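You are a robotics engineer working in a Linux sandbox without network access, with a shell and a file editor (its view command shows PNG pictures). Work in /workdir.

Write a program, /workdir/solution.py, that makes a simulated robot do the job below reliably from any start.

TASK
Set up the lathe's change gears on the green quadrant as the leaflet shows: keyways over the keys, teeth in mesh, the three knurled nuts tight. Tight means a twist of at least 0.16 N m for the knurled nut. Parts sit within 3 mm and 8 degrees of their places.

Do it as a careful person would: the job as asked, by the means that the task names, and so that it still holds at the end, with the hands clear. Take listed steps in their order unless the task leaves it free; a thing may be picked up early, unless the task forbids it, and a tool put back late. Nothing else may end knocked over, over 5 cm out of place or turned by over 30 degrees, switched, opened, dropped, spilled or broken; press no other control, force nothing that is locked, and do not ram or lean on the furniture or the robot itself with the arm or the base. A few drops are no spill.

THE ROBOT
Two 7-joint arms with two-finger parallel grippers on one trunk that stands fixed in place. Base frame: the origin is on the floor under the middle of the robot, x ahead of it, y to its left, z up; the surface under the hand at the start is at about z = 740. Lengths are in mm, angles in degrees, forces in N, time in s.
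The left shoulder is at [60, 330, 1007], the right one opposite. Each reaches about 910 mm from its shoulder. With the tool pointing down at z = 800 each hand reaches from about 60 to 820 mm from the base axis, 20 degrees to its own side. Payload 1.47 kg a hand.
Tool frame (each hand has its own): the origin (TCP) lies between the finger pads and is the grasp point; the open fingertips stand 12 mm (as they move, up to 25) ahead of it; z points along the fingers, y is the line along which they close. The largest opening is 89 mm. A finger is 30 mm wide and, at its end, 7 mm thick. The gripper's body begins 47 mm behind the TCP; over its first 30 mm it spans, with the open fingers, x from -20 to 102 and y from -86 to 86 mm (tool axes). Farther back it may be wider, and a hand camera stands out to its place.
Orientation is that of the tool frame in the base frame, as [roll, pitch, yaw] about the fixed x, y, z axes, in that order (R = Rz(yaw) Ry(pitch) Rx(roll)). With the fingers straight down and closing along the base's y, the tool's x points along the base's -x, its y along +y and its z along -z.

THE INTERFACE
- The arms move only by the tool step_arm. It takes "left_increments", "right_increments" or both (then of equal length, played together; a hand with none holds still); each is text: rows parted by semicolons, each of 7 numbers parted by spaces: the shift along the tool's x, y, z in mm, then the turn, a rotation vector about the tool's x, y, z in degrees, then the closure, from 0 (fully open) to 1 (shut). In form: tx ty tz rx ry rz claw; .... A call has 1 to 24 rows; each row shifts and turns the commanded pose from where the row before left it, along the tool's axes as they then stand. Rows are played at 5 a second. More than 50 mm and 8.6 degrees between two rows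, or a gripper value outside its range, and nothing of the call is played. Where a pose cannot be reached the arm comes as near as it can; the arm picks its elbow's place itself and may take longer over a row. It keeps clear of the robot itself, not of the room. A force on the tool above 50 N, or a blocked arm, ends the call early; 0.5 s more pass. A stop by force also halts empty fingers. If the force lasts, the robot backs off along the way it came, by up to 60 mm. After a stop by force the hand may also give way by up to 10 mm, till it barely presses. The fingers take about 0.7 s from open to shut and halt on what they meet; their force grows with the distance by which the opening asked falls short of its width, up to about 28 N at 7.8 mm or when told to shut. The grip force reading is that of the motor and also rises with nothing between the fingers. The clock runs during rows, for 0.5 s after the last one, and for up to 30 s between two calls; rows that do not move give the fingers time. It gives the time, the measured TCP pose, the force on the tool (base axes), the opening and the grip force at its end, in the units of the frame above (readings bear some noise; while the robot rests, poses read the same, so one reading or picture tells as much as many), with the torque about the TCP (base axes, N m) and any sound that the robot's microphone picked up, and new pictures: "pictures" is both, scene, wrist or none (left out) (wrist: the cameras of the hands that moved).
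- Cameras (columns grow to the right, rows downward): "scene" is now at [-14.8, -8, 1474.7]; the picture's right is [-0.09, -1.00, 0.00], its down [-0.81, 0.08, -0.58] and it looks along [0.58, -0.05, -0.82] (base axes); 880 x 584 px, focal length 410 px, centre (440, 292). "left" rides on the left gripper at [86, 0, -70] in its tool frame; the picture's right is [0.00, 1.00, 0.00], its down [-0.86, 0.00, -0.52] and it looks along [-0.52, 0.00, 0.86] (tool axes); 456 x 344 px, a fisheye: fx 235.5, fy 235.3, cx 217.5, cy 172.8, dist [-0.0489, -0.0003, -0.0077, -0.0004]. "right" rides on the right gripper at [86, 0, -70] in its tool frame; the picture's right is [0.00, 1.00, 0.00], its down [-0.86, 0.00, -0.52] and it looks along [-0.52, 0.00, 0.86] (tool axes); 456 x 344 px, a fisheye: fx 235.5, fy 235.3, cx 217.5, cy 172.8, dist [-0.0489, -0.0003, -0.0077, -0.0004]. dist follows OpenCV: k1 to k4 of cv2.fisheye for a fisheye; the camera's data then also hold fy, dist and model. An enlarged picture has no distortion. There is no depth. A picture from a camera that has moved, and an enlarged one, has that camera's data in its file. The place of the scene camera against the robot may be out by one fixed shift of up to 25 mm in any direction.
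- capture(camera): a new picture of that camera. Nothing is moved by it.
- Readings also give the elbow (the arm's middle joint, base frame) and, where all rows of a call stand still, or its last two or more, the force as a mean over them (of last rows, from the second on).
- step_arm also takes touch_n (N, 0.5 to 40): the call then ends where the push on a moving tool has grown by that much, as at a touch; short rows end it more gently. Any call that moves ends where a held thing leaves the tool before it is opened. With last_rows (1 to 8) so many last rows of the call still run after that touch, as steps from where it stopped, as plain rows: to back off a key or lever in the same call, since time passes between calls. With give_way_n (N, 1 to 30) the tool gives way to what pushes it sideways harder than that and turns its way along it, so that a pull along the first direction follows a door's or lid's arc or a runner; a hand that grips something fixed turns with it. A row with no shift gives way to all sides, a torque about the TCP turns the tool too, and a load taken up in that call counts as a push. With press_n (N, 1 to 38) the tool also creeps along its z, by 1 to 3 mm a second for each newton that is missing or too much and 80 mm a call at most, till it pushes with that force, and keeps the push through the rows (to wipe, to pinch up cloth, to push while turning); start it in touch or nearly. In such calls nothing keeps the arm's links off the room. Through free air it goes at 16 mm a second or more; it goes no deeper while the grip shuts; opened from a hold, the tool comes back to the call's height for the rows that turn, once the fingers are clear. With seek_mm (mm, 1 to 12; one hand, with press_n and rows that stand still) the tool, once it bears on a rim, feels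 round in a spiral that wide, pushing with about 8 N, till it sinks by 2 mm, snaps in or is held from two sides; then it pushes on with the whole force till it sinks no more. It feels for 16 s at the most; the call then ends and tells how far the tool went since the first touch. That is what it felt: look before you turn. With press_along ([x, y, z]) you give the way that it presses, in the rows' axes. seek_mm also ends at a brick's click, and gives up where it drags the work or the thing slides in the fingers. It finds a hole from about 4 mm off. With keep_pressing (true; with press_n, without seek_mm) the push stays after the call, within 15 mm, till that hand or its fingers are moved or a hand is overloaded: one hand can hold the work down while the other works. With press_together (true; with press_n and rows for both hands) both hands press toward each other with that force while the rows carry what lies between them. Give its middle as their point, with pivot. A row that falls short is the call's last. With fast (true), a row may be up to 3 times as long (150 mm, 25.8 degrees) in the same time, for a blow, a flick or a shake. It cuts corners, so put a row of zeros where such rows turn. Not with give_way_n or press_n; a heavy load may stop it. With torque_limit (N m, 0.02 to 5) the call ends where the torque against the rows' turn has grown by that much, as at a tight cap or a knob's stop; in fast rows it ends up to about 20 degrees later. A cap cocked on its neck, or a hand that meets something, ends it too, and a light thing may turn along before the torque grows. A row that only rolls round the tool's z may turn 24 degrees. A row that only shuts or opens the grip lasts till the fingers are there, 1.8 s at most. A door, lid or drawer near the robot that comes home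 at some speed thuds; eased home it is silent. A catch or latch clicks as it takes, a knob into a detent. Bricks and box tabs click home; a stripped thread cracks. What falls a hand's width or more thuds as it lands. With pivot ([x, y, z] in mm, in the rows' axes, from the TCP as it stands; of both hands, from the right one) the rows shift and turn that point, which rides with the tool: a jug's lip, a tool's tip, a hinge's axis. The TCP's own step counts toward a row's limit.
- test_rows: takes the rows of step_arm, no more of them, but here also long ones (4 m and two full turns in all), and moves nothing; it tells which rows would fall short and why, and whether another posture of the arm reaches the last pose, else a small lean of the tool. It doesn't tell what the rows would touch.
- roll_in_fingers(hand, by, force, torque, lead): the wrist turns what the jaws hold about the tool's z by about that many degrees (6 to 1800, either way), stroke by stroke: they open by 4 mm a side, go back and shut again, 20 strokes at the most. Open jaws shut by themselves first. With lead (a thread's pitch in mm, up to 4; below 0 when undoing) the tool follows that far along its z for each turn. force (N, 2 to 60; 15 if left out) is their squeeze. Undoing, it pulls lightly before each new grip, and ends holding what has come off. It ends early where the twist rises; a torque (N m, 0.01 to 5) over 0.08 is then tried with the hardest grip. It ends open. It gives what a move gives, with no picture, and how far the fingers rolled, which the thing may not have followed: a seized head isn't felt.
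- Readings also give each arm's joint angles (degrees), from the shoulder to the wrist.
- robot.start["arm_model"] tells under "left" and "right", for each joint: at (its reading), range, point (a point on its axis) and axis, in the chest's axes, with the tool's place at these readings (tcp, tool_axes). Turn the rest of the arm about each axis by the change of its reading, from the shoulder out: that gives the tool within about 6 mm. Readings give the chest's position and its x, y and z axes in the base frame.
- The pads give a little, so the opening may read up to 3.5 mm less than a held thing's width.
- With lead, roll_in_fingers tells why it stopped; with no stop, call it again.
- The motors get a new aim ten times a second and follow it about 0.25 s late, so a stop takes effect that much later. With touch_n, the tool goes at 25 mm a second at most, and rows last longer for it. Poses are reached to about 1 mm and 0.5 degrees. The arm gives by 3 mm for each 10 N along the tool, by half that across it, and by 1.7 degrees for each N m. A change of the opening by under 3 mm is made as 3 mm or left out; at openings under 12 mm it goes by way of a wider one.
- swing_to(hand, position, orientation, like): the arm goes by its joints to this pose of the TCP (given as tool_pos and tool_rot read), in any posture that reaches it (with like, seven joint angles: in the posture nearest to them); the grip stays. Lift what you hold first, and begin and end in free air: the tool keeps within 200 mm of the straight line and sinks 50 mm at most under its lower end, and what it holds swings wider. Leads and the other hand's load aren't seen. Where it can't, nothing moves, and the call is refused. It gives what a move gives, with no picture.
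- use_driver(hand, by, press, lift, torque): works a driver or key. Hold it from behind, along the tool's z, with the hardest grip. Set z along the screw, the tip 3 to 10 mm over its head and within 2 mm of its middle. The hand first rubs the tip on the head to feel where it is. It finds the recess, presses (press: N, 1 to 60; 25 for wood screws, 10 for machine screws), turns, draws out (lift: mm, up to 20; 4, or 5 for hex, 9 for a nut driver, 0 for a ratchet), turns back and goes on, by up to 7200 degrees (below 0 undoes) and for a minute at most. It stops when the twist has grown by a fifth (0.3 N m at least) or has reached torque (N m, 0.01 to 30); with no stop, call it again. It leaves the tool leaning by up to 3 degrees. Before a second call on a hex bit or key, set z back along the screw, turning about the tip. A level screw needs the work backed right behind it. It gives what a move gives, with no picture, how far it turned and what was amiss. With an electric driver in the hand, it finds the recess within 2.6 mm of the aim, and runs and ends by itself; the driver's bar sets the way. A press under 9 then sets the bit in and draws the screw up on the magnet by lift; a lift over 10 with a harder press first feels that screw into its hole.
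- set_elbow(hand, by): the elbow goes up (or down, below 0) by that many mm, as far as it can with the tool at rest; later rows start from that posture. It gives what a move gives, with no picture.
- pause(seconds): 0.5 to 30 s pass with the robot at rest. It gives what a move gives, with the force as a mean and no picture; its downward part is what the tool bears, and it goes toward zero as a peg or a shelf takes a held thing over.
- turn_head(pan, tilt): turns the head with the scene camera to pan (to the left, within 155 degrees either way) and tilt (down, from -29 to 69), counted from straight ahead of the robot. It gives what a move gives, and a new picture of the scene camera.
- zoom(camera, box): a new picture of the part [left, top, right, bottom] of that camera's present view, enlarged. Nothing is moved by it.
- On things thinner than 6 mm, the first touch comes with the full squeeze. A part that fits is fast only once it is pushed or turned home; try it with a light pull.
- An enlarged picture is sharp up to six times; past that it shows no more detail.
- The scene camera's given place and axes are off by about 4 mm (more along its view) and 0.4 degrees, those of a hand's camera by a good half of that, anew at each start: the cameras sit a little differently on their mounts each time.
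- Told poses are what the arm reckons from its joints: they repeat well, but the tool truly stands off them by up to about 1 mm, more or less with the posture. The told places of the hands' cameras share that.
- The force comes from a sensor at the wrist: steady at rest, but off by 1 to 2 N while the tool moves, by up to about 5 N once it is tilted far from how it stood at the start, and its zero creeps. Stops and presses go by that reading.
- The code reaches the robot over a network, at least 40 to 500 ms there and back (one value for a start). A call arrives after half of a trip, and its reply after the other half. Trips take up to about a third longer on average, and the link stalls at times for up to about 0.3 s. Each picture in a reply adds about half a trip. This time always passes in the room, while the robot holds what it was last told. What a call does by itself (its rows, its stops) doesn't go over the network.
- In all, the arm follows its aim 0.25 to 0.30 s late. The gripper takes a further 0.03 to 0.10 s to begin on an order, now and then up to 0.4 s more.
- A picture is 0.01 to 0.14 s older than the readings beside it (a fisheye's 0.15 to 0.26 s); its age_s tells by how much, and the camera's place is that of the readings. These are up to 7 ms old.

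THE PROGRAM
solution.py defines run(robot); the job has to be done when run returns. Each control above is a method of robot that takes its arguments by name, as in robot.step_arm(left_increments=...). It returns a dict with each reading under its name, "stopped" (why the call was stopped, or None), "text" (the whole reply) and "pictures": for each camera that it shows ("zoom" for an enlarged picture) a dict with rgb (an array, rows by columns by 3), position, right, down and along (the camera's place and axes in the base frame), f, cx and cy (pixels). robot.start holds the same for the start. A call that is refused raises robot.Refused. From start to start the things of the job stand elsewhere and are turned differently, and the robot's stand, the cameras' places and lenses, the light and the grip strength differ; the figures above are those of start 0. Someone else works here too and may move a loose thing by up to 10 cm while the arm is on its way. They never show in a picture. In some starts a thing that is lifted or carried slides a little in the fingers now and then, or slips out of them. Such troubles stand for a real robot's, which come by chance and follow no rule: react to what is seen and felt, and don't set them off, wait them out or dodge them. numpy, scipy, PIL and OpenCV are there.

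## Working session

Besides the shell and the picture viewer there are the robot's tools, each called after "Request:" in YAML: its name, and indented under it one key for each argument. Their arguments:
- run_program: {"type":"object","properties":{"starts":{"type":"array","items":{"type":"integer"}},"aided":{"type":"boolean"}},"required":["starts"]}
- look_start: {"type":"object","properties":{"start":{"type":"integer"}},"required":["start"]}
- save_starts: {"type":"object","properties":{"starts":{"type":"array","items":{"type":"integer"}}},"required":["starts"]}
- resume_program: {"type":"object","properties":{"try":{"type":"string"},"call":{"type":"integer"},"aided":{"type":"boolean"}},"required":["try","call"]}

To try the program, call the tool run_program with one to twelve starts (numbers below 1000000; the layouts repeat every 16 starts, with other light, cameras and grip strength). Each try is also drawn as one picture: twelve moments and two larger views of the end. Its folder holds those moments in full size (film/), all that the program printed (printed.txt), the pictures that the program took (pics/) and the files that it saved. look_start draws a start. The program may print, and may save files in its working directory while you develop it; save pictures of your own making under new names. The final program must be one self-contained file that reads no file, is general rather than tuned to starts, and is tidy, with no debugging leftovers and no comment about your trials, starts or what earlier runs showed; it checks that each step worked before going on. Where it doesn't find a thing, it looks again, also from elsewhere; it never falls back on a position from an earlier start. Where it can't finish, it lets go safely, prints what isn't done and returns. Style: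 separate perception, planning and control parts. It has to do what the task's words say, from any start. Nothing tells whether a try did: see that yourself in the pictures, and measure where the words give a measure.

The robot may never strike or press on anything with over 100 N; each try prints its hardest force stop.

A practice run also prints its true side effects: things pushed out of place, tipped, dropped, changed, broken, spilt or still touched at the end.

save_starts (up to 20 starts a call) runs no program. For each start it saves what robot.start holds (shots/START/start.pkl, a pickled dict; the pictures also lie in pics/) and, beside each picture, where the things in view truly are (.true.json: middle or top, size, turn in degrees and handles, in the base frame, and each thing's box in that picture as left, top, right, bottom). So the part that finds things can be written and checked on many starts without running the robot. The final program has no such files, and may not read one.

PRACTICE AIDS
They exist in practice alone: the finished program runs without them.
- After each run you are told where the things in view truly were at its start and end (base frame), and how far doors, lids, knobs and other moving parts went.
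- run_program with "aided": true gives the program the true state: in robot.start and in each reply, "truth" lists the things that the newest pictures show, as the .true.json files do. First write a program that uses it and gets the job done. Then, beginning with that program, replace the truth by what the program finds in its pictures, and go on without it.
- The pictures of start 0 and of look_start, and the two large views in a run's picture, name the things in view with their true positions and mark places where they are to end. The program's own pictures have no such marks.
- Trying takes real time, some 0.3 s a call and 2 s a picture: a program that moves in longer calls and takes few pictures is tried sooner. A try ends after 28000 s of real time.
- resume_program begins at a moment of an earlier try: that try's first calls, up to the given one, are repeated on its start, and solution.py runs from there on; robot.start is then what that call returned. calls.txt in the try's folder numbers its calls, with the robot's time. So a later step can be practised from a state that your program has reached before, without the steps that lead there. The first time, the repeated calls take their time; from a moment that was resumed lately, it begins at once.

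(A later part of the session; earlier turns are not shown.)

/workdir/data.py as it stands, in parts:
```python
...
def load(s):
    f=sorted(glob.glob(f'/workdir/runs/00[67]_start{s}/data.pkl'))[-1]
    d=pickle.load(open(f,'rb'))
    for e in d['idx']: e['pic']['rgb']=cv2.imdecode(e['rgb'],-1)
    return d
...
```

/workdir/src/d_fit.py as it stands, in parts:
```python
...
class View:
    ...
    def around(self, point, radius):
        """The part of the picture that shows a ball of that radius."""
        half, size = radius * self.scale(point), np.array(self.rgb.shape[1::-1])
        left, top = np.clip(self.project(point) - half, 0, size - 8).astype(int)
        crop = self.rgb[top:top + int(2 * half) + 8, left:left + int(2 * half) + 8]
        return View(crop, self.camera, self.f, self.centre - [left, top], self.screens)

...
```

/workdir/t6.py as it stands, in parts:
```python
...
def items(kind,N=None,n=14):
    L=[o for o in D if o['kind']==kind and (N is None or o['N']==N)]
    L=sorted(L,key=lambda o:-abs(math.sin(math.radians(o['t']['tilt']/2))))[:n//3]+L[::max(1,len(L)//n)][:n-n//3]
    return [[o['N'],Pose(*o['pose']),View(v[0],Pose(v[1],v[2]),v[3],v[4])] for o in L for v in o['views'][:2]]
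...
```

```bash
cd /workdir && cat src/f_bench.py src/g_close.py
```

```text
# ======================================================================================================
# Perception: the bench
# ======================================================================================================

MAP_CORNER, MAP_SIZE = np.array([120, -680]), (900, 1280)  # maps have a cell a millimetre, rows along x
MAP_CELLS = np.stack(np.indices(MAP_SIZE, np.float32), -1) + MAP_CORNER.astype(np.float32)
LEAST_SCORE, SURVEY_DOUBT = 0.2, 3.0


def cell(points):
    index = np.rint(np.asarray(points)[..., :2] - MAP_CORNER).astype(int)
    return np.clip(index[..., 0], 0, MAP_SIZE[0] - 1), np.clip(index[..., 1], 0, MAP_SIZE[1] - 1)


def raise_to(heights, points):
    """Raises the map under these points' hull to the highest of them."""
    outline = np.c_[cell(points)[::-1]].astype(np.int32)
    left, top, width, height = cv2.boundingRect(outline)
    patch = cv2.fillConvexPoly(np.zeros((height, width), np.float32), cv2.convexHull(outline - np.int32([left, top])),
                               float(points[:, 2].max()))
    window = heights[top:top + height, left:left + width]
    np.maximum(window, patch, out=window)


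def orthophoto(view, z):
    """The picture laid onto the map at height z, and which cells it shows."""
    pixels = view.project(np.dstack([MAP_CELLS, np.full(MAP_SIZE, z)]))
    return view.sample(pixels).astype(np.float32), view.inside(pixels)


def greenish(rgb):
    return (rgb[..., 1] > 1.06 * rgb[..., 0]) & (rgb[..., 1] > 0.97 * rgb[..., 2]) & (rgb[..., 1] > 30)


def opened(mask, size):
    return cv2.morphologyEx(mask.astype(np.uint8), cv2.MORPH_OPEN, np.ones((size, size), np.uint8))


def closed(mask, size):
    return cv2.morphologyEx(mask.astype(np.uint8), cv2.MORPH_CLOSE, np.ones((size, size), np.uint8))


def patches(mask, least, most=math.inf):
    """The mask's connected patches with an area in that range, largest first."""
    count, labels, stats, _ = cv2.connectedComponentsWithStats(mask.astype(np.uint8))
    areas = stats[:, cv2.CC_STAT_AREA]
    return [labels == k for k in sorted(range(1, count), key=lambda k: -areas[k]) if least < areas[k] < most]


def fit_board(view, guess):
    """The board's pose as that camera has it; its height shows the camera's error."""
    for start in (7, 3, 1):
        fit = refine(BOARD_SHAPE, guess, [view], (30, 30, 30, 0.2, 0.2, 5), start=start)
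        guess = fit.pose
    return fit


def find_board(view):
    """Finds the board by the green quadrant on it; None if the picture doesn't show it."""
    rgb, shown = orthophoto(view, QUADRANT_TOP - 5)
    fits = []
    for patch in patches(opened(closed(greenish(rgb) & shown, 3), 7), 4000, 16000):
        middle, sides, angle = cv2.minAreaRect(np.argwhere(patch).astype(np.float32))
        if 140 < max(sides) < 200:
            across = angle + (90 if sides[0] > sides[1] else 0)
            for heading in (across, across + 180):
                origin = np.r_[middle + MAP_CORNER, BOARD_TOP] - QUADRANT_MIDDLE[0] * level(heading)
                fits.append(fit_board(view, Pose(origin, turn(Z, heading))))
    best = max(fits, key=lambda fit: fit.quality, default=None)
    return best.pose if best and best.quality > 0.3 else None


class Bench:
    """What stands where on the table."""

    def __init__(self, board):
        self.place_board(board)
        self.done = []   # the steps whose parts are on their studs
        self.loose = []  # the other parts
        self.table = np.ones(MAP_SIZE, bool)
        self.leaflet = self.clutter = np.zeros(MAP_SIZE, np.float32)

    def place_board(self, board):
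        """A stud's pose is at its foot, and turns with the key of its bush."""
        self.board = board
        self.studs = [board @ Pose(np.r_[spot, QUADRANT_TOP - BOARD_TOP]) for spot in STUD_SPOTS]

    def place_stud(self, index, pose):
        """Notes where a stud was seen; the quadrant has play in its frame, and the others move with it."""
        self.studs = [stud.shifted(pose.p - self.studs[index].p) for stud in self.studs]
        self.studs[index] = pose

    def seat(self, step):
        return self.studs[step.stud].shifted((step.foot - QUADRANT_TOP) * Z)

    def stack(self, index):
        return stack_shape(tuple(step for step in self.done if step.stud == index))

    def stacks(self, but=None):
        return [(self.stack(k), stud) for k, stud in enumerate(self.studs) if k != but]

    def parts(self, kind):
        return [part for part in self.loose if part.kind is kind]

    def is_fixture(self, part):
        """Whether what was taken for a loose part is a stud with its parts, or the quadrant's own washer."""
        places = [stud.p for stud in self.studs] + [self.board.apply(np.r_[WASHER_SPOT, 0])]
        return any(np.linalg.norm((part.middle - place)[:2]) < 7 for place in places)

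    def peg_under(self, point, within=8):
        """The board's spot of the gear peg at this place, or None."""
        spot = self.board.local(point)[:2]
        return next((np.r_[peg, 0] for peg in GEAR_PEGS if np.linalg.norm(spot - peg) < within), None)

    def floor(self, point):
        """The height of the surface that a part at this place stands on."""
        spot = self.board.local(point)[:2]
        if self.peg_under(point) is not None:
            return PEG_SEAT
        if np.all(abs(spot - QUADRANT_MIDDLE) < QUADRANT_HALF):
            return QUADRANT_TOP
        return BOARD_TOP if np.all(abs(spot) < BOARD_HALF) else TABLE

    def floors(self, point, within):
        return sorted({self.floor(p) for p in [point, *rim(within / 2, 0, point), *rim(within, 0, point)]})

    def heights(self, without=None):
        """A map of the top of everything but one loose part."""
        heights = TABLE + np.maximum(self.leaflet, self.clutter)
        fixed = [rectangle(BOARD_HALF), rectangle(FRAME_HALF, 8, QUADRANT_MIDDLE),
                 rectangle(QUADRANT_HALF, QUADRANT_TOP - BOARD_TOP, QUADRANT_MIDDLE), rim(10, 19, WASHER_SPOT)]
        fixed += [rim(r, z, peg) for peg in GEAR_PEGS for r, z in ((10, PEG_SEAT - BOARD_TOP), (7, 11))]
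        outlines = [self.board.apply(points) for points in fixed + [rim(4.5, 8, peg) for peg in SMALL_PEGS]]
        outlines += [stud.apply(rim(5, STUD_SHAPE.height)) for stud in self.studs]
        for part in self.loose + [Part(step.kind, self.seat(step)) for step in self.done]:
            outlines += part.outline() if part is not without else []
        for points in outlines:
            raise_to(heights, points)
        return heights

    def balanced(self, view, z):
        """The orthophoto, with the light's colour taken out, and the cells that it shows."""
        rgb, shown = orthophoto(view, z)
        on_board = np.all(abs(self.board.local(np.dstack([MAP_CELLS, np.zeros(MAP_SIZE)]))[..., :2]) < BOARD_HALF, -1)
        wood = on_board & shown
        known, colour = (wood, WOOD_COLOUR) if wood.sum() > 15000 else (shown & greenish(rgb), TABLE_COLOUR)
        return rgb * (colour / np.median(rgb[known], 0) if known.any() else 1), shown

    def map_table(self, view):
        """Notes the table's outline, the leaflet and whatever else stands about."""
        rgb, shown = self.balanced(view, TABLE)
        green = opened(greenish(rgb) & shown, 9)
        known = np.r_[np.argwhere(patches(green, 0)[0]), np.c_[cell(self.board.apply(rectangle(BOARD_HALF)))]]
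        outline = cv2.convexHull(known[:, ::-1].astype(np.int32))
        self.table = cv2.fillConvexPoly(np.zeros(MAP_SIZE, np.uint8), outline, 1) > 0
        spots = self.board.local(np.dstack([MAP_CELLS, np.zeros(MAP_SIZE)]))
        self.leaflet = leaflet_heights(WHITE_GEAR.coloured(rgb) & (spots[..., 0] < -BOARD_HALF[0]), spots)
        other = self.table & (green == 0) & np.any(abs(spots[..., :2]) > np.add(BOARD_HALF, 22), -1)
        self.clutter = np.zeros(MAP_SIZE, np.float32)
        for patch in patches(opened(other & (ndimage.maximum_filter(self.leaflet, 15) == 0), 41), 3000):
            inward = cv2.distanceTransform(patch.astype(np.uint8), cv2.DIST_L2, 3)
            self.clutter = np.maximum(self.clutter, patch * np.minimum(10 + 1.3 * inward, 135))


def leaflet_heights(white, spots):
    """The leaflet as a ramp that rises from the near edge of the white patch behind the board."""
    for patch in patches(opened(closed(white, 5), 5), 8000)[:1]:
        back, side = -spots[patch][:, 0], np.rint(spots[patch][:, 1] / 5) * 5
        columns = np.unique(side)
        edge = np.array([back[side == column].min() for column in columns])
        near = edge < np.median(edge) + 30
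        line = optimize.least_squares(lambda c: c[0] + c[1] * columns[near] - edge[near], [np.median(edge), 0],
                                      loss="cauchy").x
        behind = -spots[..., 0] - line[0] - line[1] * spots[..., 1]
        within = (spots[..., 1] > columns[near].min() - 15) & (spots[..., 1] < columns[near].max() + 15)
        return (within * np.clip(LEAFLET_SLOPE * (behind + 2), 0, LEAFLET_HEIGHT)).astype(np.float32)
    return np.zeros(MAP_SIZE, np.float32)


def part_turns(kind, tilts, step):
    """The ways that a part can be turned at those tilts; a gear's teeth count, a key or keyway doesn't."""
    phases = np.arange(3) * 120 / kind.teeth if kind.teeth else [0]
    counts = [max(1, round(360 * math.sin(math.radians(tilt)) / step)) for tilt in tilts]
    return [turn(Z, 360 * k / n) @ turn(Y, tilt) @ turn(Z, phase)
            for tilt, n in zip(tilts, counts) for k in range(n) for phase in phases]


def edges_of(kind):
    """Which edges tell where a part is before the place of its key is known."""
    return "all" if kind.teeth else "round"


def resting_poses(kind, view, pixel, floors, turns):
    shape = kind.shape
    return [shape.centred(view.on_plane(pixel, z + shape.depth(rot)), rot) for z in floors for rot in turns]


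def sight_part(kind, view, pixel, bench):
    """The best fit of a resting part near that pixel of a distant picture."""
    shape, turns, fits = kind.shape, part_turns(kind, kind.rests, 24), []
    near = view.around(view.on_plane(pixel, BOARD_TOP), shape.radius + 30)
    for z in (PEG_SEAT, QUADRANT_TOP, BOARD_TOP, TABLE)[not kind.is_ring:]:
        if z in bench.floors(view.on_plane(pixel, z + shape.height / 2), 10):
            poses = resting_poses(kind, view, pixel, [z], turns)
            for pose in search(shape, poses, near, 8 + 0.3 * shape.radius, edges_of(kind), 3):
                fit = refine(shape, pose, [near], (4, 4, 0.1, 4, 4, 6), edges_of(kind))
                likely = 0.5 if bench.floor(fit.pose.apply(shape.middle)) != z else 1.3 if z == PEG_SEAT else 1.0
                fits.append((likely * fit.evidence, fit))
    return max(fits, key=lambda f: f[0], default=(0, None))[1]


def colour_share(kind, rgb, pose, view):
    """How much of the part's place in the balanced orthophoto has the part's colour."""
    middle = view.on_plane(view.project(pose.apply(kind.shape.middle)), BOARD_TOP)
    inner = 11 if kind.teeth else 3
    points = np.concatenate([rim(r, 0, middle) for r in np.linspace(inner, kind.width / 2 - 2, 4)])
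    return kind.coloured(rgb[cell(points)]).mean()


def find_parts(view, bench, kinds):
    """The loose parts of those kinds that a picture of the bench shows, the surest first."""
    rgb, shown = bench.balanced(view, BOARD_TOP)
    behind = cell(view.on_plane(view.project(np.dstack([MAP_CELLS, np.full(MAP_SIZE, BOARD_TOP)])), TABLE))
    free = bench.table & (bench.clutter < 30) & (ndimage.maximum_filter(bench.leaflet, 9) == 0)
    free &= ndimage.maximum_filter(bench.leaflet, 161) < 220
    searched = (shown & free[behind]).astype(np.float32)
    taken = [bench.board.apply(np.r_[WASHER_SPOT, 16])] + [stud.p + 26 * Z for stud in bench.studs]
    taken += [bench.seat(step).apply(step.kind.shape.middle) for step in bench.done]
    for point in taken:
        cv2.circle(searched, [int(v) for v in cell(view.on_plane(view.project(point), BOARD_TOP))[::-1]], 13, 0, -1)
    found = []
    for kind in kinds:
        share = cv2.GaussianBlur(kind.coloured(rgb) * searched, (0, 0), 0.55 * kind.shape.radius)
        peaks = np.argwhere((share == ndimage.maximum_filter(share, 21)) & (share > 0.12))
        for peak in sorted(peaks, key=lambda p: -share[tuple(p)])[:20]:
            fit = sight_part(kind, view, view.project(np.r_[peak + MAP_CORNER, BOARD_TOP]), bench)
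            if fit and bench.leaflet[cell(fit.pose.p)] < 15:
                score = fit.quality * min(1.0, 0.3 + 1.4 * colour_share(kind, rgb, fit.pose, view))
                found.append(Part(kind, fit.pose, score, SURVEY_DOUBT))
    parts = []
    for part in sorted(found, key=lambda p: -p.score):
        apart = [np.linalg.norm((part.middle - p.middle)[:2]) > 0.7 * (part.kind.shape.radius + p.kind.shape.radius)
                 for p in parts]
        if all(apart) and part.score > LEAST_SCORE:
            parts.append(part)
    return parts


# ======================================================================================================
# Perception: close views with a hand's camera
# ======================================================================================================

LEAST_QUALITY = 0.33


def fit_in_stereo(kind, views, poses, reach, others=(), keep=3):
    """Seeks the poses in each view, slides them along its ray to match the others, and gives the best fit."""
    shape, which, fits = kind.shape, edges_of(kind), []
    for view in views:
        for pose in search(shape, poses(view), view, reach, which, keep):
            pose = refine(shape, pose, [view], (4, 4, 4, 10, 10, 6), which, others).pose
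            ray = pose.apply(shape.middle) - view.camera.p
            rest = [other for other in views if other is not view]
            pose = max((pose.shifted(ray * rise / ray[2]) for rise in np.arange(-14, 14.1, 1.0)),
                       key=lambda p: assess(shape, p, rest, which, others, 0.45).evidence)
            fits.append(refine(shape, pose, views, which=which, others=others))
    return max(fits, key=lambda fit: fit.evidence, default=None)


def with_key(kind, pose, views, others=()):
    """The pose, turned about its axis to where the key or keyway is."""
    if kind is NUT:
        return pose
    poses = [Pose(pose.p, pose.R @ turn(Z, angle)) for angle in np.arange(0, 360, 360 / (kind.teeth or 120))]
    pose = max(poses, key=lambda p: assess(kind.key, p, views, others=others, tolerance=0.3).quality)
    return refine(kind.shape, pose, views, (1, 1, 1, 2, 2, 4), others=others, start=0.4).pose


def shows_colour(kind, pose, views):
    """Tells brass and red plastic from steel, in any light."""
    shape = kind.shape
    points = pose.apply(np.concatenate([rim(kind.width / 2 - 1.5, z) for z in (shape.height / 2, shape.height)]))
    red, _, blue = np.median(np.concatenate([v.sample(v.project(points)[None])[0] for v in views]), 0) + 1.0
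    return kind not in (BUSH, COLLAR) or red > 1.7 * blue


def inspect(kind, views, place, floors, reach=26, others=()):
    """The part of that kind which two close views show near the place, or None."""
    best = None
    for tilts in ((0,), sorted({*kind.rests, 18, 36})):
        turns = part_turns(kind, tilts, 15)
        fit = fit_in_stereo(kind, views, lambda v: resting_poses(kind, v, v.project(place), floors, turns), reach,
                            others, 2 + len(tilts))
        best = fit if fit and (not best or fit.evidence > best.evidence) else best
        if best and best.quality > 0.45 and best.pose.tilt < 6:
            break
    if not best or best.quality < LEAST_QUALITY or not shows_colour(kind, best.pose, views):
        return None
    pose = best.pose
    if kind.is_ring and pose.tilt > 90:
        pose = pose.turned(turn(pose.R[:, 0], 180), pose.apply(kind.shape.middle))
    return Part(kind, with_key(kind, pose, views, others), best.quality)


def fit_held(held, view):
    """Where the part sits in the fingers now; part and view are in the tool's frame."""
    shape, middle, fits = held.kind.shape, held.middle, []
    starts = [held.pose.turned(turn(Y, angle), middle).shifted(slid * Z) for angle in (0, -7, 7) for slid in (0, 2.5, 5)]
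    for rank, pose in enumerate(starts + search(shape, starts[::3], view, 9, keep=2)):
        fit = refine(shape, pose, [view], (0.7, 0.4, 1.2, 0.4, 3, 3))
        fits.append((fit.evidence * (0.93 if rank else 1.0), fit))
    return max(fits, key=lambda f: f[0])[1]


def fit_stack(shape, pose, views, others, reach=5):
    """Where a stud with what is on it stands, and how its key is turned."""
    fits = [refine(shape, p, views, (3, 3, 0.02, 0.02, 0.02, 3), others=others, start=0.6)
            for p in [pose] + search(shape, [pose], views[0], reach, grain=0.35)]
    return max(fits, key=lambda fit: fit.evidence)


def fit_on_stud(step, stud, views, others):
    """The step's part as it sits on the stud, at whatever height; None if it isn't there."""
    kind, which = step.kind, edges_of(step.kind)
    poses = [Pose(np.r_[stud.p[:2], foot], stud.R @ rot)
             for foot in np.arange(step.foot, STUD_TOP + 1, 1.0) for rot in part_turns(kind, (0,), 15)]
    poses.sort(key=lambda pose: -assess(kind.shape, pose, views, which, others, 0.6).evidence)
    best = max((refine(kind.shape, pose, views, (2, 2, 2, 3, 3, 5), which, others) for pose in poses[:5]),
               key=lambda fit: fit.evidence)
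    if best.quality < LEAST_QUALITY or not shows_colour(kind, best.pose, views):
        return None
    return Part(kind, with_key(kind, best.pose, views, others), best.quality)


def fit_landmark(gear_part, view, reach):
    """A gear on its peg, as one view of a camera with unknown errors has it."""
    kind, pose = gear_part.kind, gear_part.pose
    poses = [Pose(pose.p + rise * Z, pose.R @ rot) for rot in part_turns(kind, (0,), 15) for rise in (-4, 0, 4)]
    fits = [refine(kind.shape, p, [view], (6, 6, 6, 1, 1, 4)) for p in search(kind.shape, poses, view, reach, "all", 3)]
    return max(fits, key=lambda fit: fit.evidence, default=Fit(pose, 0.0, 0.0))


def fit_camera(kind, sightings):
    """How a hand's camera sits off its told place, where the gear is, and by how much the sightings disagree."""
    first, marks = sightings[0][1], rim(kind.teeth, kind.shape.height)
    pitch = 360 / kind.teeth
    seen = [view.project((pose @ Pose(np.zeros(3), turn(Z, pitch * round((first.heading - pose.heading) / pitch))))
                         .apply(marks)) for view, pose in sightings]

    def unpack(x):
        return Pose(x[:3], turn_by(x[3:6])), Pose(np.r_[first.p[:2] + x[6:8], PEG_SEAT], turn(Z, first.heading + x[8]))

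    def misses(x):
        error, landmark = unpack(x)
        views = [View(v.rgb, v.camera @ error, v.f, v.centre) for v, _ in sightings]
        off = [(v.project(landmark.apply(marks)) - pixels) / v.scale(landmark.p) for v, pixels in zip(views, seen)]
        return np.r_[np.ravel(off) / 0.5, x[:3] / 3, x[3:6] / 0.25]

    found = optimize.least_squares(misses, np.zeros(9), loss="soft_l1")
    return *unpack(found.x), 0.5 * abs(found.fun[:-6]).max()


def board_through(spots, places, heading):
    """The board's pose that puts these spots of it at those places; one place leaves the heading as it is."""
    spots, places = np.array(spots), np.array(places)
    if np.linalg.norm(spots[-1] - spots[0]) > 150:
        heading = bearing(places[-1] - places[0]) - bearing(spots[-1] - spots[0])
    rot = turn(Z, heading)
    return Pose(np.r_[(places.mean(0) - rot @ spots.mean(0))[:2], BOARD_TOP], rot)
```

```bash
cd /workdir && cat src/e_shapes.py src/d_fit.py
```

```text
# ======================================================================================================
# Perception: the kit's parts
# ======================================================================================================

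def mirrored(lines):
    return [[(x, side * y, z) for x, y, z in line] for line in lines for side in (1, -1)]


KEYWAY = mirrored([[(x, y, z), (10.5, 2.3, z)] for x, y in ((8.6, 2.3), (10.5, 0)) for z in (0, 10)])
KEY_TOP = mirrored([[(10.2, 2, 19.9), (10.2, 0.35, 23)], [(7.75, 2, 19.9), (10.2, 2, 19.9)],
                    [(8, 0.35, 23), (10.2, 0.35, 23)]])


def keyed_ring(solids, rings=(), teeth=()):
    bore = [(9.0, 10), (8.15, 9.15), (9.0, 0), (8.15, 0.85)]
    return Shape(solids, bore + list(rings), KEYWAY + list(teeth), smooth=[] if teeth else None)


def gear_shape(n):
    """A gear of module 2; one tooth stands a quarter turn on from the keyway."""
    tooth = np.array(mirrored([[(n - 2.3, 1.25, 0), (n + 2, 0.05, 0.5)], [(n - 2.3, 1.25, 10), (n + 2, 0.05, 9.5)]]))
    teeth = [line for k in range(n) for line in tooth @ turn(Z, 90 + 360 * k / n).T]
    return keyed_ring([(n + 0.5, 8.15, 1.2, 8.8), (n - 2.8, 9.0, 0, 10)], teeth=teeth)


def board_shape():
    (x, y), thickness = BOARD_HALF, BOARD_TOP - TABLE
    corners = [(x, y), (-x, y), (-x, -y), (x, -y), (x, y)]
    lines = [[(*a, z), (*b, z)] for a, b in zip(corners, corners[1:]) for z in (0, -thickness)]
    return Shape([], [], lines, [((0, 0, -thickness / 2), (x, y, thickness / 2))])


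BOARD_SHAPE = board_shape()
STUD_SHAPE = Shape([(5, 0, 0, 22.5), (4, 0, 23.2, 31.1), (2.9, 0, 31.9, 32)], [(2.9, 32), (5, 22.5), (4, 23.3)])
BUSH_SHAPE = Shape(
    [(11, 5.15, 0, 3), (8, 5.15, 3, 22.6), (7.25, 5.15, 22.6, 24)],
    [(11, 0), (11, 3), (8, 3), (8, 22.6), (7.25, 24), (5.15, 24), (6.15, 0)],
    KEY_TOP + mirrored([[(x, 2, 3), (x, 2, 19.9)] for x in (7.75, 10.2)]),
    [((8.9, 0, 11.4), (1.3, 2, 8.5))])
NUT_SHAPE = Shape([(9.6, 4.5, 0, 5), (12.45, 4.5, 5, 15)],
                  [(12.45, 15), (4.5, 15), (12.45, 5), (9.6, 5), (9.6, 0), (4.9, 0)])
COLLAR_SHAPE = keyed_ring([(12.5, 9.0, 0, 10), (12, 8.15, 0.85, 9.15)], [(12.5, 10), (12.5, 0)])


@dataclass(eq=False)
class Kind:
    name: str
    shape: Shape
    colour: tuple  # the ranges of red over green, of blue over green, and of green
    width: float   # across the surface that the pads take
    band: tuple    # the heights between which that surface runs
    rests: tuple   # the tilts at which it can lie on a table
    teeth: int = 0

    @property
    def is_ring(self):
        """Gears and collars: they have a keyway, and are the same either way up."""
        return self.band == RING_BAND

    @cached_property
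    def key(self):
        """The part's shape with only the edges that tell where its key or keyway is."""
        return Shape(self.shape.solids, [], KEYWAY if self.is_ring else KEY_TOP, self.shape.blocks, [])

    def coloured(self, rgb):
        red, green, blue = np.moveaxis(rgb + 1.0, -1, 0)
        tests = [(low < v) & (v < high) for v, (low, high) in zip((red / green, blue / green, green), self.colour)]
        return np.all(tests, 0)


def gear(name, teeth, colour):
    return Kind(name, gear_shape(teeth), colour, 2 * teeth + 4, RING_BAND, (0,), teeth)


RING_BAND = (0.5, 9.5)
STEEL = ((0.9, 1.14), (0.82, 1.15), (70, 999))
BUSH = Kind("keyed bush", BUSH_SHAPE, ((0.95, 1.6), (0, 0.47), (35, 999)), 16.0, (3, 22.6), (0, 99, 180))
NUT = Kind("knurled nut", NUT_SHAPE, STEEL, 24.8, (5, 15), (0, 58, 90, 180))
COLLAR = Kind("collar", COLLAR_SHAPE, ((2.2, 999), (0, 9), (0, 999)), 25.0, RING_BAND, (0, 90))
STEEL_GEAR = gear("16-tooth steel gear", 16, STEEL)
IRON_GEAR = gear("27-tooth iron gear", 27, ((0.85, 1.3), (0.72, 1.3), (0, 95)))
WHITE_GEAR = gear("20-tooth white gear", 20, ((0.9, 1.14), (0.82, 1.15), (130, 999)))
BLUE_GEAR = gear("24-tooth blue gear", 24, ((0, 0.9), (1.3, 9), (0, 999)))


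@dataclass(frozen=True)
class Step:
    kind: Kind
    stud: int    # counted from the SPINDLE end
    foot: float  # the height of the part's foot there

    def __str__(self):
        return f"{self.kind.name} on stud {self.stud + 1}"


STEPS = [Step(BUSH, 0, 768), Step(BUSH, 1, 768), Step(BUSH, 2, 768),
         Step(STEEL_GEAR, 0, 771), Step(COLLAR, 2, 771),
         Step(IRON_GEAR, 1, 771),
         Step(COLLAR, 0, 781), Step(WHITE_GEAR, 1, 781),
         Step(BLUE_GEAR, 2, 781),
         Step(NUT, 0, 792), Step(NUT, 1, 792), Step(NUT, 2, 792)]


@lru_cache(None)
def stack_shape(steps):
    """A stud with the parts of those steps on it."""
    return Shape.stacked([(STUD_SHAPE, 0)] + [(step.kind.shape, step.foot - QUADRANT_TOP) for step in steps])


@dataclass(eq=False)
class Part:
    kind: Kind
    pose: Pose
    score: float = 1.0  # how sure it is that the part is there
    doubt: float = 0.0  # how far it may be from its pose

    @property
    def middle(self):
        return self.pose.apply(self.kind.shape.middle)

    @property
    def upright(self):
        return self.pose.tilt < 6

    def moved(self, by):
        return Part(self.kind, by @ self.pose, self.score, self.doubt)

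    def outline(self):
        """For each of the part's solids, points on the rims of its two ends."""
        shape = self.kind.shape
        return [self.pose.apply(np.r_[rim(radius + self.doubt, bottom), rim(radius + self.doubt, top)])
                for radius, _, bottom, top in ([(shape.radius, 0, 0, shape.height)] if self.kind.teeth else shape.solids)]

# ======================================================================================================
# Perception: pictures, shapes, and the fit of a shape to the edges in pictures
# ======================================================================================================

class View:
    """A picture without distortion, and the place of its camera (x right, y down, z along the view)."""

    def __init__(self, rgb, camera, f, centre, screens=()):
        self.rgb, self.camera, self.f, self.centre = rgb, camera, f, np.array(centre, float)
        self.screens = list(screens)  # (pose, half sizes) of boxes that hide what is behind them
        self.fields = {}

    @classmethod
    def of(cls, picture, camera=None, screens=()):
        return cls(picture["rgb"], camera or told_camera(picture), picture["f"],
                   (picture["cx"] - 0.5, picture["cy"] - 0.5), screens)

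    @cached_property
    def smooth(self):
        return cv2.GaussianBlur(np.sqrt(self.rgb.astype(np.float32) + 8), (0, 0), 1.0)

    def around(self, point, radius):
        """The part of the picture that shows a ball of that radius."""
        half, size = radius * self.scale(point), np.array(self.rgb.shape[1::-1])
        left, top = np.clip(self.project(point) - half, 0, size - 8).astype(int)
        crop = self.rgb[top:top + int(2 * half) + 8, left:left + int(2 * half) + 8]
        return View(crop, self.camera, self.f, self.centre - [left, top], self.screens)

    def moved(self, by):
        """The same picture, with its camera's place put through that pose."""
        return View(self.rgb, by @ self.camera, self.f, self.centre, [(by @ box, half) for box, half in self.screens])

    def project(self, points):
        q = self.camera.local(points)
        return self.centre + self.f * q[..., :2] / np.maximum(q[..., 2:], 1.0)

    def on_plane(self, pixels, z):
        """Where the rays through these pixels meet the level plane at height z."""
        q = (np.asarray(pixels, float) - self.centre) / self.f
        rays = np.concatenate([q, np.ones_like(q[..., :1])], -1) @ self.camera.R.T
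        return self.camera.p + rays * ((z - self.camera.p[2]) / rays[..., 2:])

    def scale(self, point):
        """Pixels to the millimetre at that point."""
        return self.f / self.camera.local(point)[2]

    def inside(self, pixels, margin=2):
        height, width = self.rgb.shape[:2]
        return np.all((pixels > margin) & (pixels < [width - 1 - margin, height - 1 - margin]), -1)

    def sample(self, pixels, image=None):
        pixels = np.asarray(pixels, np.float32)
        return cv2.remap(self.rgb if image is None else image, pixels[..., 0], pixels[..., 1],
                         cv2.INTER_LINEAR, borderMode=cv2.BORDER_REPLICATE)

    def edge_field(self, shrink):
        """The shrunken picture's edges as complex numbers: twice their direction, and a size of 0 to 1."""
        if shrink not in self.fields:
            small = cv2.resize(self.smooth, None, fx=1 / shrink, fy=1 / shrink, interpolation=cv2.INTER_AREA)
            small = cv2.GaussianBlur(small, (0, 0), 0.6)
            g = (cv2.Sobel(small, -1, 1, 0) + 1j * cv2.Sobel(small, -1, 0, 1)) / 8
            power = (abs(g) ** 2).sum(2)
            around = cv2.GaussianBlur(power, (0, 0), 2.0)
            self.fields[shrink] = ((g * g).sum(2) / (power + 0.5 * around + EDGE_FLOOR ** 2)).astype(np.complex64)
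        return self.fields[shrink]


EDGE_FLOOR = 0.2  # the colour slope (roots of grey values a pixel) that counts as half an edge


def told_camera(picture):
    axes = np.array([picture["right"], picture["down"], picture["along"]], float).T
    return Pose(np.array(picture["position"], float), Rotation.from_matrix(axes).as_matrix())


def stitch(whole, tiles, enlargement=4.5):
    """One sharp view, made of a picture and of enlarged parts of it."""
    base = cv2.resize(whole.rgb, None, fx=enlargement, fy=enlargement, interpolation=cv2.INTER_CUBIC)
    view = View(base.copy(), whole.camera, whole.f * enlargement, (whole.centre + 0.5) * enlargement - 0.5)
    for tile in tiles:
        scale = view.f / tile.f
        warp = np.c_[scale * np.eye(2), view.centre - scale * tile.centre]
        beneath = cv2.warpAffine(base, warp, tile.rgb.shape[1::-1], flags=cv2.WARP_INVERSE_MAP)
        matched = np.clip(tile.rgb * (beneath.mean((0, 1)) / tile.rgb.mean((0, 1))), 0, 255).astype(np.uint8)
        cv2.warpAffine(matched, warp, base.shape[1::-1], view.rgb, cv2.INTER_LINEAR, cv2.BORDER_TRANSPARENT)
    return view


def slab(start, ray, low, high):
    """The stretch of each ray that lies between two planes."""
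    ray = np.where(abs(ray) < 1e-9, 1e-9, ray)
    a, b = (low - start) / ray, (high - start) / ray
    return np.minimum(a, b), np.maximum(a, b)


def tube(start, ray, radius):
    """The stretch of each ray that lies within a radius of the z axis."""
    a = (ray[:, :2] ** 2).sum(1) + 1e-12
    b = (start[:, :2] * ray[:, :2]).sum(1) / a
    square = b * b - ((start[:, :2] ** 2).sum(1) - radius ** 2) / a
    half = np.sign(square) * np.sqrt(abs(square))
    return -b - half, -b + half


def behind_box(points, eye, centre, half):
    near, far = slab(points - centre, eye - points, -half, half)
    return np.maximum(near.max(1), 0) < np.minimum(far.min(1), 1)


class Shape:
    """A part turned about its z axis, foot at z = 0, key or keyway toward +x.

    solids: (outer radius, bore radius, bottom, top); rings: (radius, height) of its circular edges;
    lines: the ends of its straight edges; blocks: (centre, half sizes) of what stands out from it;
    smooth: those of the solids whose outlines show.
    """
    SPACING, SKIN = 0.9, 0.2

    def __init__(self, solids, rings, lines=(), blocks=(), smooth=None):
        self.solids, self.smooth = solids, solids if smooth is None else smooth
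        self.rings, self.lines = rings, np.array(lines, float).reshape(-1, 2, 3)
        self.blocks = [(np.array(c, float), np.array(h, float)) for c, h in blocks]
        self.height = max([s[3] for s in solids], default=0.0)
        self.radius = max([s[0] for s in solids] + [math.hypot(*end[:2]) for line in lines for end in line])
        self.middle = Z * self.height / 2
        points, tangents, round_ = [], [], []
        for radius, z in rings:
            a = np.linspace(0, 2 * math.pi, int(2 * math.pi * radius / self.SPACING), endpoint=False)
            points += list(np.c_[radius * np.cos(a), radius * np.sin(a), 0 * a + z])
            tangents += list(np.c_[-np.sin(a), np.cos(a), 0 * a])
            round_ += [True] * len(a)
        for a, b in self.lines:
            n = max(3, int(np.linalg.norm(b - a) / self.SPACING))
            points += list(a + np.outer((np.arange(n) + 0.5) / n, b - a))
            tangents += [unit(b - a)] * n
            round_ += [False] * n
        self.points, self.tangents, self.round = np.array(points), np.array(tangents), np.array(round_)

    @classmethod
    def stacked(cls, layers):
        """One shape made of several on the same axis; layers: each shape and the height of its foot."""
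        return cls([(r, bore, low + z, high + z) for shape, z in layers for r, bore, low, high in shape.solids],
                   [(r, height + z) for shape, z in layers for r, height in shape.rings],
                   [line + z * Z for shape, z in layers for line in shape.lines],
                   [(centre + z * Z, half) for shape, z in layers for centre, half in shape.blocks],
                   [(r, bore, low + z, high + z) for shape, z in layers for r, bore, low, high in shape.smooth])

    def depth(self, rot):
        """How far the part, so turned, reaches below its middle."""
        sine = math.hypot(*rot[:2, 2])
        return max(s[0] * sine - (z - self.height / 2) * rot[2, 2] for s in self.solids for z in s[2:])

    def centred(self, middle, rot):
        return Pose(middle - rot @ self.middle, rot)

    def limbs(self, eye):
        """Points on the outlines of the part's cylinders, as seen from the eye."""
        points, distance, toward = [np.zeros((0, 3))], math.hypot(*eye[:2]), math.atan2(eye[1], eye[0])
        for radius, _, bottom, top in self.smooth:
            if distance > 1.5 * radius:
                z = np.arange(bottom + 0.4, top, self.SPACING / max(0.3, distance / np.linalg.norm(eye)))
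                for a in toward + math.acos(radius / distance) * np.array([1, -1]):
                    points.append(np.c_[0 * z + radius * math.cos(a), 0 * z + radius * math.sin(a), z])
        return np.concatenate(points)

    def hides(self, points, eye):
        """Which of these points the part hides from the eye (both in the part's own frame)."""
        rays, hidden = eye - points, np.zeros(len(points), bool)
        for radius, bore, bottom, top in self.solids:
            z0, z1 = slab(points[:, 2], rays[:, 2], bottom + self.SKIN, top - self.SKIN)
            r0, r1 = tube(points, rays, radius - self.SKIN)
            h0, h1 = tube(points, rays, bore + self.SKIN)
            near, far = np.maximum(np.maximum(z0, r0), 0), np.minimum(z1, r1)
            hidden |= (near < far) & ~((h0 <= near) & (far <= h1))
        for centre, half in self.blocks:
            hidden |= behind_box(points, eye, centre, half - self.SKIN)
        return hidden

    def edges(self, pose, view, which="all", others=()):
        """The edges that the view shows: their points, pixels, and normals in the picture."""
        eye = pose.local(view.camera.p)
        keep = {"all": slice(None), "round": self.round, "lines": ~self.round}[which]
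        limbs = self.limbs(eye) if which != "lines" else np.zeros((0, 3))
        points = np.concatenate([self.points[keep], limbs])
        tangents = np.concatenate([self.tangents[keep], np.tile(Z, (len(limbs), 1))])
        seen = ~self.hides(points, eye) & (abs((tangents * unit(eye - points)).sum(1)) < 0.97)
        points, tangents = pose.apply(points[seen]), tangents[seen] @ pose.R.T
        pixels = view.project(points)
        seen = view.inside(pixels)
        for box, half in view.screens:
            seen &= ~behind_box(box.local(points), box.local(view.camera.p), 0, half)
        for shape, at in others:
            seen &= ~shape.hides(at.local(points), at.local(view.camera.p))
        along = unit(view.project(points + 0.1 * tangents) - pixels)
        return points[seen], pixels[seen], np.c_[-along[:, 1], along[:, 0]][seen]


def feel_edges(view, pixels, normals, spread):
    """For each edge point: how far along its normal the picture's edge lies, how sure that is, how well it fits."""
    reach = int(min(3 * spread, 24)) + 2
    steps = np.arange(-reach - 1, reach + 2, dtype=np.float32)
    line = pixels[:, None] + steps[:, None] * normals[:, None]
    side = 1.5 * np.c_[normals[:, 1], -normals[:, 0]][:, None]
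    left, middle, right = (view.sample(line + k * side, view.smooth) for k in (-1, 0, 1))
    colours = (left + middle + right) / 3
    across = (((colours[:, 2:] - colours[:, :-2]) / 2) ** 2).sum(2)
    along = (((right - left)[:, 1:-1] / 3) ** 2).sum(2)
    slope = np.sqrt(across)
    a, b, c = slope[:, :-2], slope[:, 1:-1], slope[:, 2:]
    peak = (b > a) & (b >= c)
    offsets = steps[2:-2] + np.where(peak, 0.5 * (a - c) / np.minimum(a - 2 * b + c, -1e-6), 0)
    strength = peak * (across / (across + 6 * along + EDGE_FLOOR ** 2))[:, 1:-1]
    weights = strength * np.exp(-0.5 * (offsets / spread) ** 2)
    total = weights.sum(1)
    return (weights * offsets).sum(1) / (total + 1e-9), total / (total + 0.25), weights.max(1)


@dataclass
class Fit:
    pose: Pose
    quality: float   # the share of the shape's edges that the pictures show
    evidence: float  # edges shown less edges missed: for choosing between poses


def assess(shape, pose, views, which="all", others=(), tolerance=0.25):
    marks = [np.zeros(0)]
    for view in views:
        _, pixels, normals = shape.edges(pose, view, which, others)
        if len(pixels):
            marks.append(feel_edges(view, pixels, normals, max(tolerance * view.scale(pose.p), 0.8))[2])
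    marks = np.concatenate(marks)
    return Fit(pose, marks.mean() if len(marks) else 0.0, (marks - 0.3).sum() / len(views))


def refine(shape, pose, views, play=(9, 9, 9, 30, 30, 30), which="all", others=(), start=0.8, prior=None):
    """Draws the shape onto the pictures' edges. play: how far off the prior pose may be, in mm and degrees."""
    prior, stiffness = prior or pose, 1 / np.array(play, float) ** 2
    for spread in np.geomspace(start, 0.16, 9):
        middle = pose.apply(shape.middle)
        off = np.r_[middle - prior.apply(shape.middle), turn_vector(pose.R @ prior.R.T)]
        lhs, rhs = np.diag(stiffness), -stiffness * off
        for view in views:
            points, pixels, normals = shape.edges(pose, view, which, others)
            if len(points) < 4:
                continue
            scale = view.scale(middle)
            offsets, sure, _ = feel_edges(view, pixels, normals, max(spread * scale, 0.8))
            q = view.camera.local(points)
            slopes = np.c_[normals, -(normals * q[:, :2]).sum(1) / q[:, 2]] * (view.f / q[:, 2:]) @ view.camera.R.T
            rows = np.c_[slopes, np.radians(np.cross(points - middle, slopes))]
            weights = sure / (0.5 * scale) ** 2
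            lhs, rhs = lhs + rows.T @ (rows * weights[:, None]), rhs + rows.T @ (weights * offsets)
        step = np.linalg.solve(lhs, rhs)
        pose = pose.turned(turn_by(step[3:]), middle).shifted(step[:3])
    return assess(shape, pose, views, which, others)


def search(shape, poses, view, reach, which="round", keep=5, grain=0.5):
    """Slides each pose over the picture by up to reach mm; gives the best few, moved at their own height."""
    shrink = round(max(1.0, view.scale(poses[0].p) * grain), 1)
    field_ = view.edge_field(shrink)
    span = int(reach * view.scale(poses[0].p) / shrink) + 1
    windows = np.lib.stride_tricks.sliding_window_view(np.pad(field_, span + 1), (2 * span + 1, 2 * span + 1))
    found = []
    for pose in poses:
        _, pixels, normals = shape.edges(pose, view, which)
        if len(pixels) < 10:
            continue
        u, v = np.rint((pixels + 0.5) / shrink - 0.5).astype(int).T + 1
        wanted = ((normals[:, 0] - 1j * normals[:, 1]) ** 2).astype(np.complex64)
        scores = np.tensordot(wanted, windows[v, u], 1).real / len(u) ** 0.75
        row, column = np.unravel_index(scores.argmax(), scores.shape)
        middle = pose.apply(shape.middle)
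        moved = view.on_plane(view.project(middle) + shrink * np.array([column - span, row - span]), middle[2])
        found.append((scores.max(), pose.shifted(moved - middle)))
    return [pose for _, pose in sorted(found, key=lambda f: -f[0])[:keep]]
```

```bash
cd /workdir && ls runs | tail -12; ls runs/018*/ runs/018*/pics | head -60; cat show.sh; tail -22 runs/017_start4/log.txt | cut -c1-220
```

```text
008_start0
009_start0
010_start0
011_start0
012_start0
013_start0
014_start0
015_start0
016_start1
017_start1
017_start4
018_start4
runs/018_start4/:
around.pkl
calls.txt
film
film.png
pics
printed.txt
solution.py

runs/018_start4/pics:
000_left.json
000_left.png
000_right.json
000_right.png
000_scene.json
000_scene.png
003_scene.json
003_scene.png
004_scene.json
004_scene.png
005_scene.json
005_scene.png
006_scene.json
006_scene.png
007_scene.json
007_scene.png
008_scene.json
008_scene.png
#!/bin/bash
# show.sh run from to
awk "/^STEP $2 /{p=1} /^STEP $3 /{p=0} p" /workdir/runs/$1/log.txt | sed -E "s/stopped in row ([0-9]+) \((right|left) hand\): the force on the tool changed.*/TOUCH\1/; s/'give_way_n': 1//; s/'(touch|press)_n': /\1/; s/, \}/}/; s/^    //; s/ +/ /g; s/'by.*lead': 1.25//" | cut -c1-${4:-150}
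    #38 96 r 24r [ 488.7 -322.6  985.9] h28.6 t0.2 F [0.0, 0.1, 0.2] Mz 0.0 w 88.8 j3 -35 j7 -22   stopped in row 19 (right hand): the arm was blocked; the commanded pose is now the measured one
SETBACK the right hand didn't get where it was sent (stopped in row 19 (right hand): the arm was blocked; the commanded pose is now the measured one) < work survey photograph park come_over go
    #39 97 r 12r [ 484.2 -324.8  989.8] h31.8 t0.0 F [0.0, 0.2, 0.1] Mz 0.0 w 88.8 j3 -35 j7 -25   stopped in row 3 (right hand): the arm was blocked; the commanded pose is now the measured one
SETBACK the right hand didn't get where it was sent (stopped in row 3 (right hand): the arm was blocked; the commanded pose is now the measured one) < <module> run run park come_over go
Traceback (most recent call last):
  File "solution.py", line 1893, in run
    try: _run(Spy(robot))
         ~~~~^^^^^^^^^^^^
  File "solution.py", line 1825, in run
    job.park(*job.arms.values())
    ~~~~~~~~^^^^^^^^^^^^^^^^^^^^
  File "solution.py", line 1507, in park
    arm.come_over(self.room(), arm.home)
    ~~~~~~~~~~~~~^^^^^^^^^^^^^^^^^^^^^^^
  File "solution.py", line 1402, in come_over
    self.go(*route[1:-1])
    ~~~~~~~^^^^^^^^^^^^^^
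  File "solution.py", line 1387, in go
    raise Setback(f"the {self.side} hand didn't get where it was sent ({stopped or 'it fell short'})")
<run_path>.Setback: the right hand didn't get where it was sent (stopped in row 3 (right hand): the arm was blocked; the commanded pose is now the measured one)

END real 116s
```

```bash
cd /workdir && cat solution.py | head -40; python3 - <<'E'
import pickle,numpy as np
np.set_printoptions(precision=2,suppress=True,linewidth=200)
st=pickle.load(open('shots/4/start.pkl','rb'))
for h in('left','right'):
    m=st['arm_model'][h]
    print(h,{k:np.array(v).round(2).tolist() for k,v in m.items()})
E
```

```text
"""Sets up the lathe's change gears on the quadrant, as the leaflet shows.

The file has five parts: measures, geometry, perception, planning and control.
Lengths are in mm, angles in degrees, forces in N; places are in the robot's base frame.
"""
import itertools
import math
from dataclasses import dataclass, field
from functools import cached_property, lru_cache

import cv2
import numpy as np
from scipy import ndimage, optimize
from scipy.spatial.transform import Rotation

# ======================================================================================================
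# Measures of the kit and of the robot
# ======================================================================================================

TABLE, BOARD_TOP, PEG_SEAT, QUADRANT_TOP, STUD_TOP = 740.0, 754.0, 761.0, 768.0, 800.0

# The board's own frame: the origin in the middle of its top, x to the front, y toward the FEED end.
BOARD_HALF = (100.0, 255.0)
QUADRANT_MIDDLE, QUADRANT_HALF, FRAME_HALF = (25.0, 0.0), (24.0, 85.0), (34.0, 95.0)
STUD_SPOTS = ((25.0, -43.2), (25.0, 0.0), (25.0, 44.3))
WASHER_SPOT = (25.0, -74.0)
GEAR_PEGS = ((-40, -205), (-45, -115), (-62, -35), (-62, 35), (-45, 125), (-40, 205))
SMALL_PEGS = ((55, -225), (55, -173), (55, -121), (55, 122), (55, 176), (55, 230))
LEAFLET_SLOPE, LEAFLET_HEIGHT = 2.1, 270.0
WOOD_COLOUR, TABLE_COLOUR = (200, 168, 118), (98, 121, 100)

DRAWN_KEYS = (0.0, 0.0, 7.5)  # how far the leaflet turns each key from the front, so that the teeth mesh
THREAD_PITCH, TIGHT_TORQUE, TIGHTENING_TORQUE = 1.25, 0.16, 0.24

FULL_OPENING, FINGER_HALF_WIDTH = 88.8, 15.0


def fingertip(opening):
    """How far the fingertips stand ahead of the tool's origin."""
    return float(np.interp(opening, [0, 18, 31, 44, 62, FULL_OPENING], [24.0, 24.9, 24.7, 23.5, 20.5, 12.2]))Traceback (most recent call last):
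  File "<stdin>", line 6, in <module>
numpy._core._exceptions._UFuncOutputCastingError: Cannot cast ufunc 'multiply' output from dtype('float64') to dtype('bool') with casting rule 'same_kind'
```

```bash
cd /workdir && python3 - <<'E'
import pickle,numpy as np,cv2
st=pickle.load(open('shots/4/start.pkl','rb'))
for h in('left','right'):
    m=st['arm_model'][h]
    print(h,m)
ims=[cv2.resize(cv2.imread(f'runs/018_start4/pics/00{k}_scene.png'),None,fx=.6,fy=.6) for k in range(3,9)]
cv2.imwrite('my/around.png',np.vstack([np.hstack(ims[:3]),np.hstack(ims[3:])]))
for s in range(16):
    st=pickle.load(open(f'shots/{s}/start.pkl','rb')); print(s,st['left_tool_pos'],st['left_joint angles'],st['right_tool_pos'],st['right_joint angles'],st['right_elbow'])
E
grep -v "^ *[a-zA-Z] " runs/018_start4/calls.txt | head -12 | cut -c1-250
```

```text
left {'at': [26.66, 5.05, 9.85, 109.98, -0.95, 65.03, -143.14], 'range': [[-175.0, 175.0], [-116.0, 118.0], [-175.0, 175.0], [-3.0, 181.0], [-175.0, 175.0], [-95.0, 178.0], [-175.0, 175.0]], 'point': [[60.0, 330.0, 0.0], [60.0, 330.0, 0.0], [83.1, 318.4, 291.9], [125.1, 287.3, 287.3], [400.4, 82.4, 213.1], [400.4, 82.4, 213.1], [461.3, 36.8, 116.1]], 'axis': [[0.0, 0.0, -1.0], [0.4487, 0.8937, 0.0], [-0.0787, 0.0395, -0.9961], [0.5943, 0.8041, -0.0151], [-0.7253, 0.544, 0.4218], [0.6, 0.8, -0.0001], [-0.0002, 0.0003, 1.0]], 'slides': [False, False, False, False, False, False, False], 'tcp': [461.3, 36.7, -33.7], 'tool_axes': [[-1.0, 0.0002, -0.0002], [0.0002, 1.0, -0.0003], [0.0002, -0.0003, -1.0]]}
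right {'at': [35.24, -28.83, -16.54, 125.12, -7.88, 82.75, -158.28], 'range': [[-175.0, 175.0], [-116.0, 118.0], [-175.0, 175.0], [-3.0, 181.0], [-175.0, 175.0], [-95.0, 178.0], [-175.0, 175.0]], 'point': [[60.0, -330.0, 0.0], [60.0, -330.0, 0.0], [-55.4, -411.5, 256.7], [-10.8, -398.3, 281.0], [318.0, -279.3, 314.0], [318.0, -279.3, 314.0], [388.6, -251.1, 217.0]], 'axis': [[0.0, 0.0, 1.0], [-0.577, 0.8168, 0.0], [-0.3938, -0.2782, 0.8761], [-0.3494, 0.9269, 0.1373], [0.922, 0.3662, -0.126], [-0.3689, 0.9295, 0.0014], [-0.0003, 0.0013, -1.0]], 'slides': [False, False, False, False, False, False, False], 'tcp': [388.5, -250.9, 67.2], 'tool_axes': [[-1.0, 0.0013, 0.0003], [0.0013, 1.0, 0.0013], [-0.0003, 0.0013, -1.0]]}
0 [446.9, 120.8, 1021.2] [41.9, -7.6, -12.7, 116.0, -1.8, 71.4, -150.1] [502.1, -364.5, 1078.1] [-87.3, -25.5, 67.3, 105.2, 23.5, 85.6, 155.9] [103.0, -220.0, 1280.0]
1 [492.6, 11.5, 994.7] [18.8, 12.6, 19.7, 97.5, -4.5, 70.5, -140.5] [458.4, -411.9, 1003.1] [-68.3, -21.9, 49.7, 124.5, 17.6, 70.9, 153.3] [67.9, -243.0, 1290.9]
2 [443.3, 133.0, 1028.4] [52.1, -9.9, -23.0, 116.6, -4.1, 72.7, -149.5] [429.0, -174.5, 1036.5] [46.2, -16.4, -20.5, 121.2, -5.9, 74.2, -151.9] [48.9, -367.9, 1302.1]
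3 [437.6, 150.9, 994.3] [39.6, -11.1, -13.2, 124.0, -2.8, 66.9, -152.3] [397.1, -237.3, 1036.6] [34.6, -26.3, -15.7, 129.6, -7.1, 76.0, -157.8] [-1.9, -390.0, 1292.2]
4 [461.3, 36.8, 973.4] [26.7, 5.1, 9.8, 110.0, -0.9, 65.0, -143.1] [388.6, -250.9, 1074.0] [35.2, -28.8, -16.5, 125.1, -7.9, 82.8, -158.3] [-11.2, -398.1, 1288.1]
5 [377.4, 104.8, 1063.4] [44.2, -17.7, -7.5, 118.9, -2.3, 78.6, -142.5] [418.7, -197.6, 1080.3] [41.1, -19.6, -17.1, 117.1, -5.7, 81.8, -154.3] [30.9, -375.1, 1300.0]
6 [370.3, 126.9, 1071.4] [61.1, -23.0, -22.5, 120.4, -8.7, 81.1, -138.5] [446.1, -271.6, 1023.5] [33.1, -18.2, -21.4, 124.8, -7.1, 72.4, -165.0] [31.9, -370.9, 1301.0]
7 [436.8, 152.4, 1022.3] [39.9, -12.2, -13.4, 120.4, -2.9, 71.5, -152.3] [417.3, -198.8, 1032.4] [27.0, -19.0, -5.9, 125.2, -2.1, 73.8, -158.1] [21.0, -356.0, 1301.1]
8 [460.0, 51.5, 1013.4] [27.5, 1.9, 7.4, 107.1, -0.3, 71.0, -145.0] [438.5, -478.7, 1101.4] [-70.7, -19.0, 40.6, 108.8, 12.2, 85.9, 147.4] [73.1, -264.1, 1296.9]
9 [462.5, 20.9, 1011.9] [24.7, 6.0, 13.5, 102.6, -1.5, 71.6, -141.4] [362.4, -288.5, 1088.8] [51.4, -40.5, -28.8, 126.4, -18.3, 90.2, -151.1] [-17.0, -466.9, 1260.1]
10 [388.0, 53.9, 1096.3] [36.2, -9.6, 3.5, 106.0, 0.6, 83.4, -140.5] [389.7, -250.0, 1062.8] [40.5, -29.6, -20.6, 126.9, -10.2, 81.2, -156.0] [-5.9, -410.0, 1286.2]
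11 [462.4, 20.1, 1060.5] [25.3, 5.8, 13.2, 94.8, -1.3, 79.5, -141.4] [417.5, -357.5, 1051.1] [-56.8, -33.1, 40.3, 125.1, 20.9, 81.9, 155.4] [18.9, -206.1, 1274.0]
12 [452.1, 102.6, 1010.3] [27.3, -4.6, 2.7, 114.9, 0.2, 69.6, -149.9] [408.0, -344.6, 1039.7] [-61.0, -39.0, 43.7, 128.0, 26.0, 83.1, 152.2] [17.1, -177.0, 1258.1]
13 [380.8, 92.3, 1099.2] [49.7, -15.4, -11.0, 110.8, -3.0, 84.3, -140.7] [334.0, -204.5, 1006.8] [54.6, -38.7, -23.5, 141.1, -15.0, 75.7, -140.4] [-7.1, -460.9, 1266.2]
14 [387.1, 59.0, 1102.1] [36.7, -10.2, 2.6, 105.7, 0.5, 84.4, -140.8] [437.5, -381.1, 1042.3] [-60.3, -27.6, 42.7, 123.0, 18.7, 78.8, 155.1] [41.1, -223.9, 1285.2]
15 [437.5, 149.0, 1067.7] [40.3, -12.1, -13.1, 112.8, -2.7, 79.0, -152.1] [438.6, -304.4, 1008.5] [-65.4, -38.0, 54.9, 127.1, 30.9, 78.9, 156.2] [33.8, -170.0, 1256.1]
1 2.2 s swing_to
2 5.0 s swing_to
3 7.3 s turn_head
4 9.5 s turn_head
5 11.7 s turn_head
6 15.0 s turn_head
7 17.1 s turn_head
8 19.4 s turn_head
```

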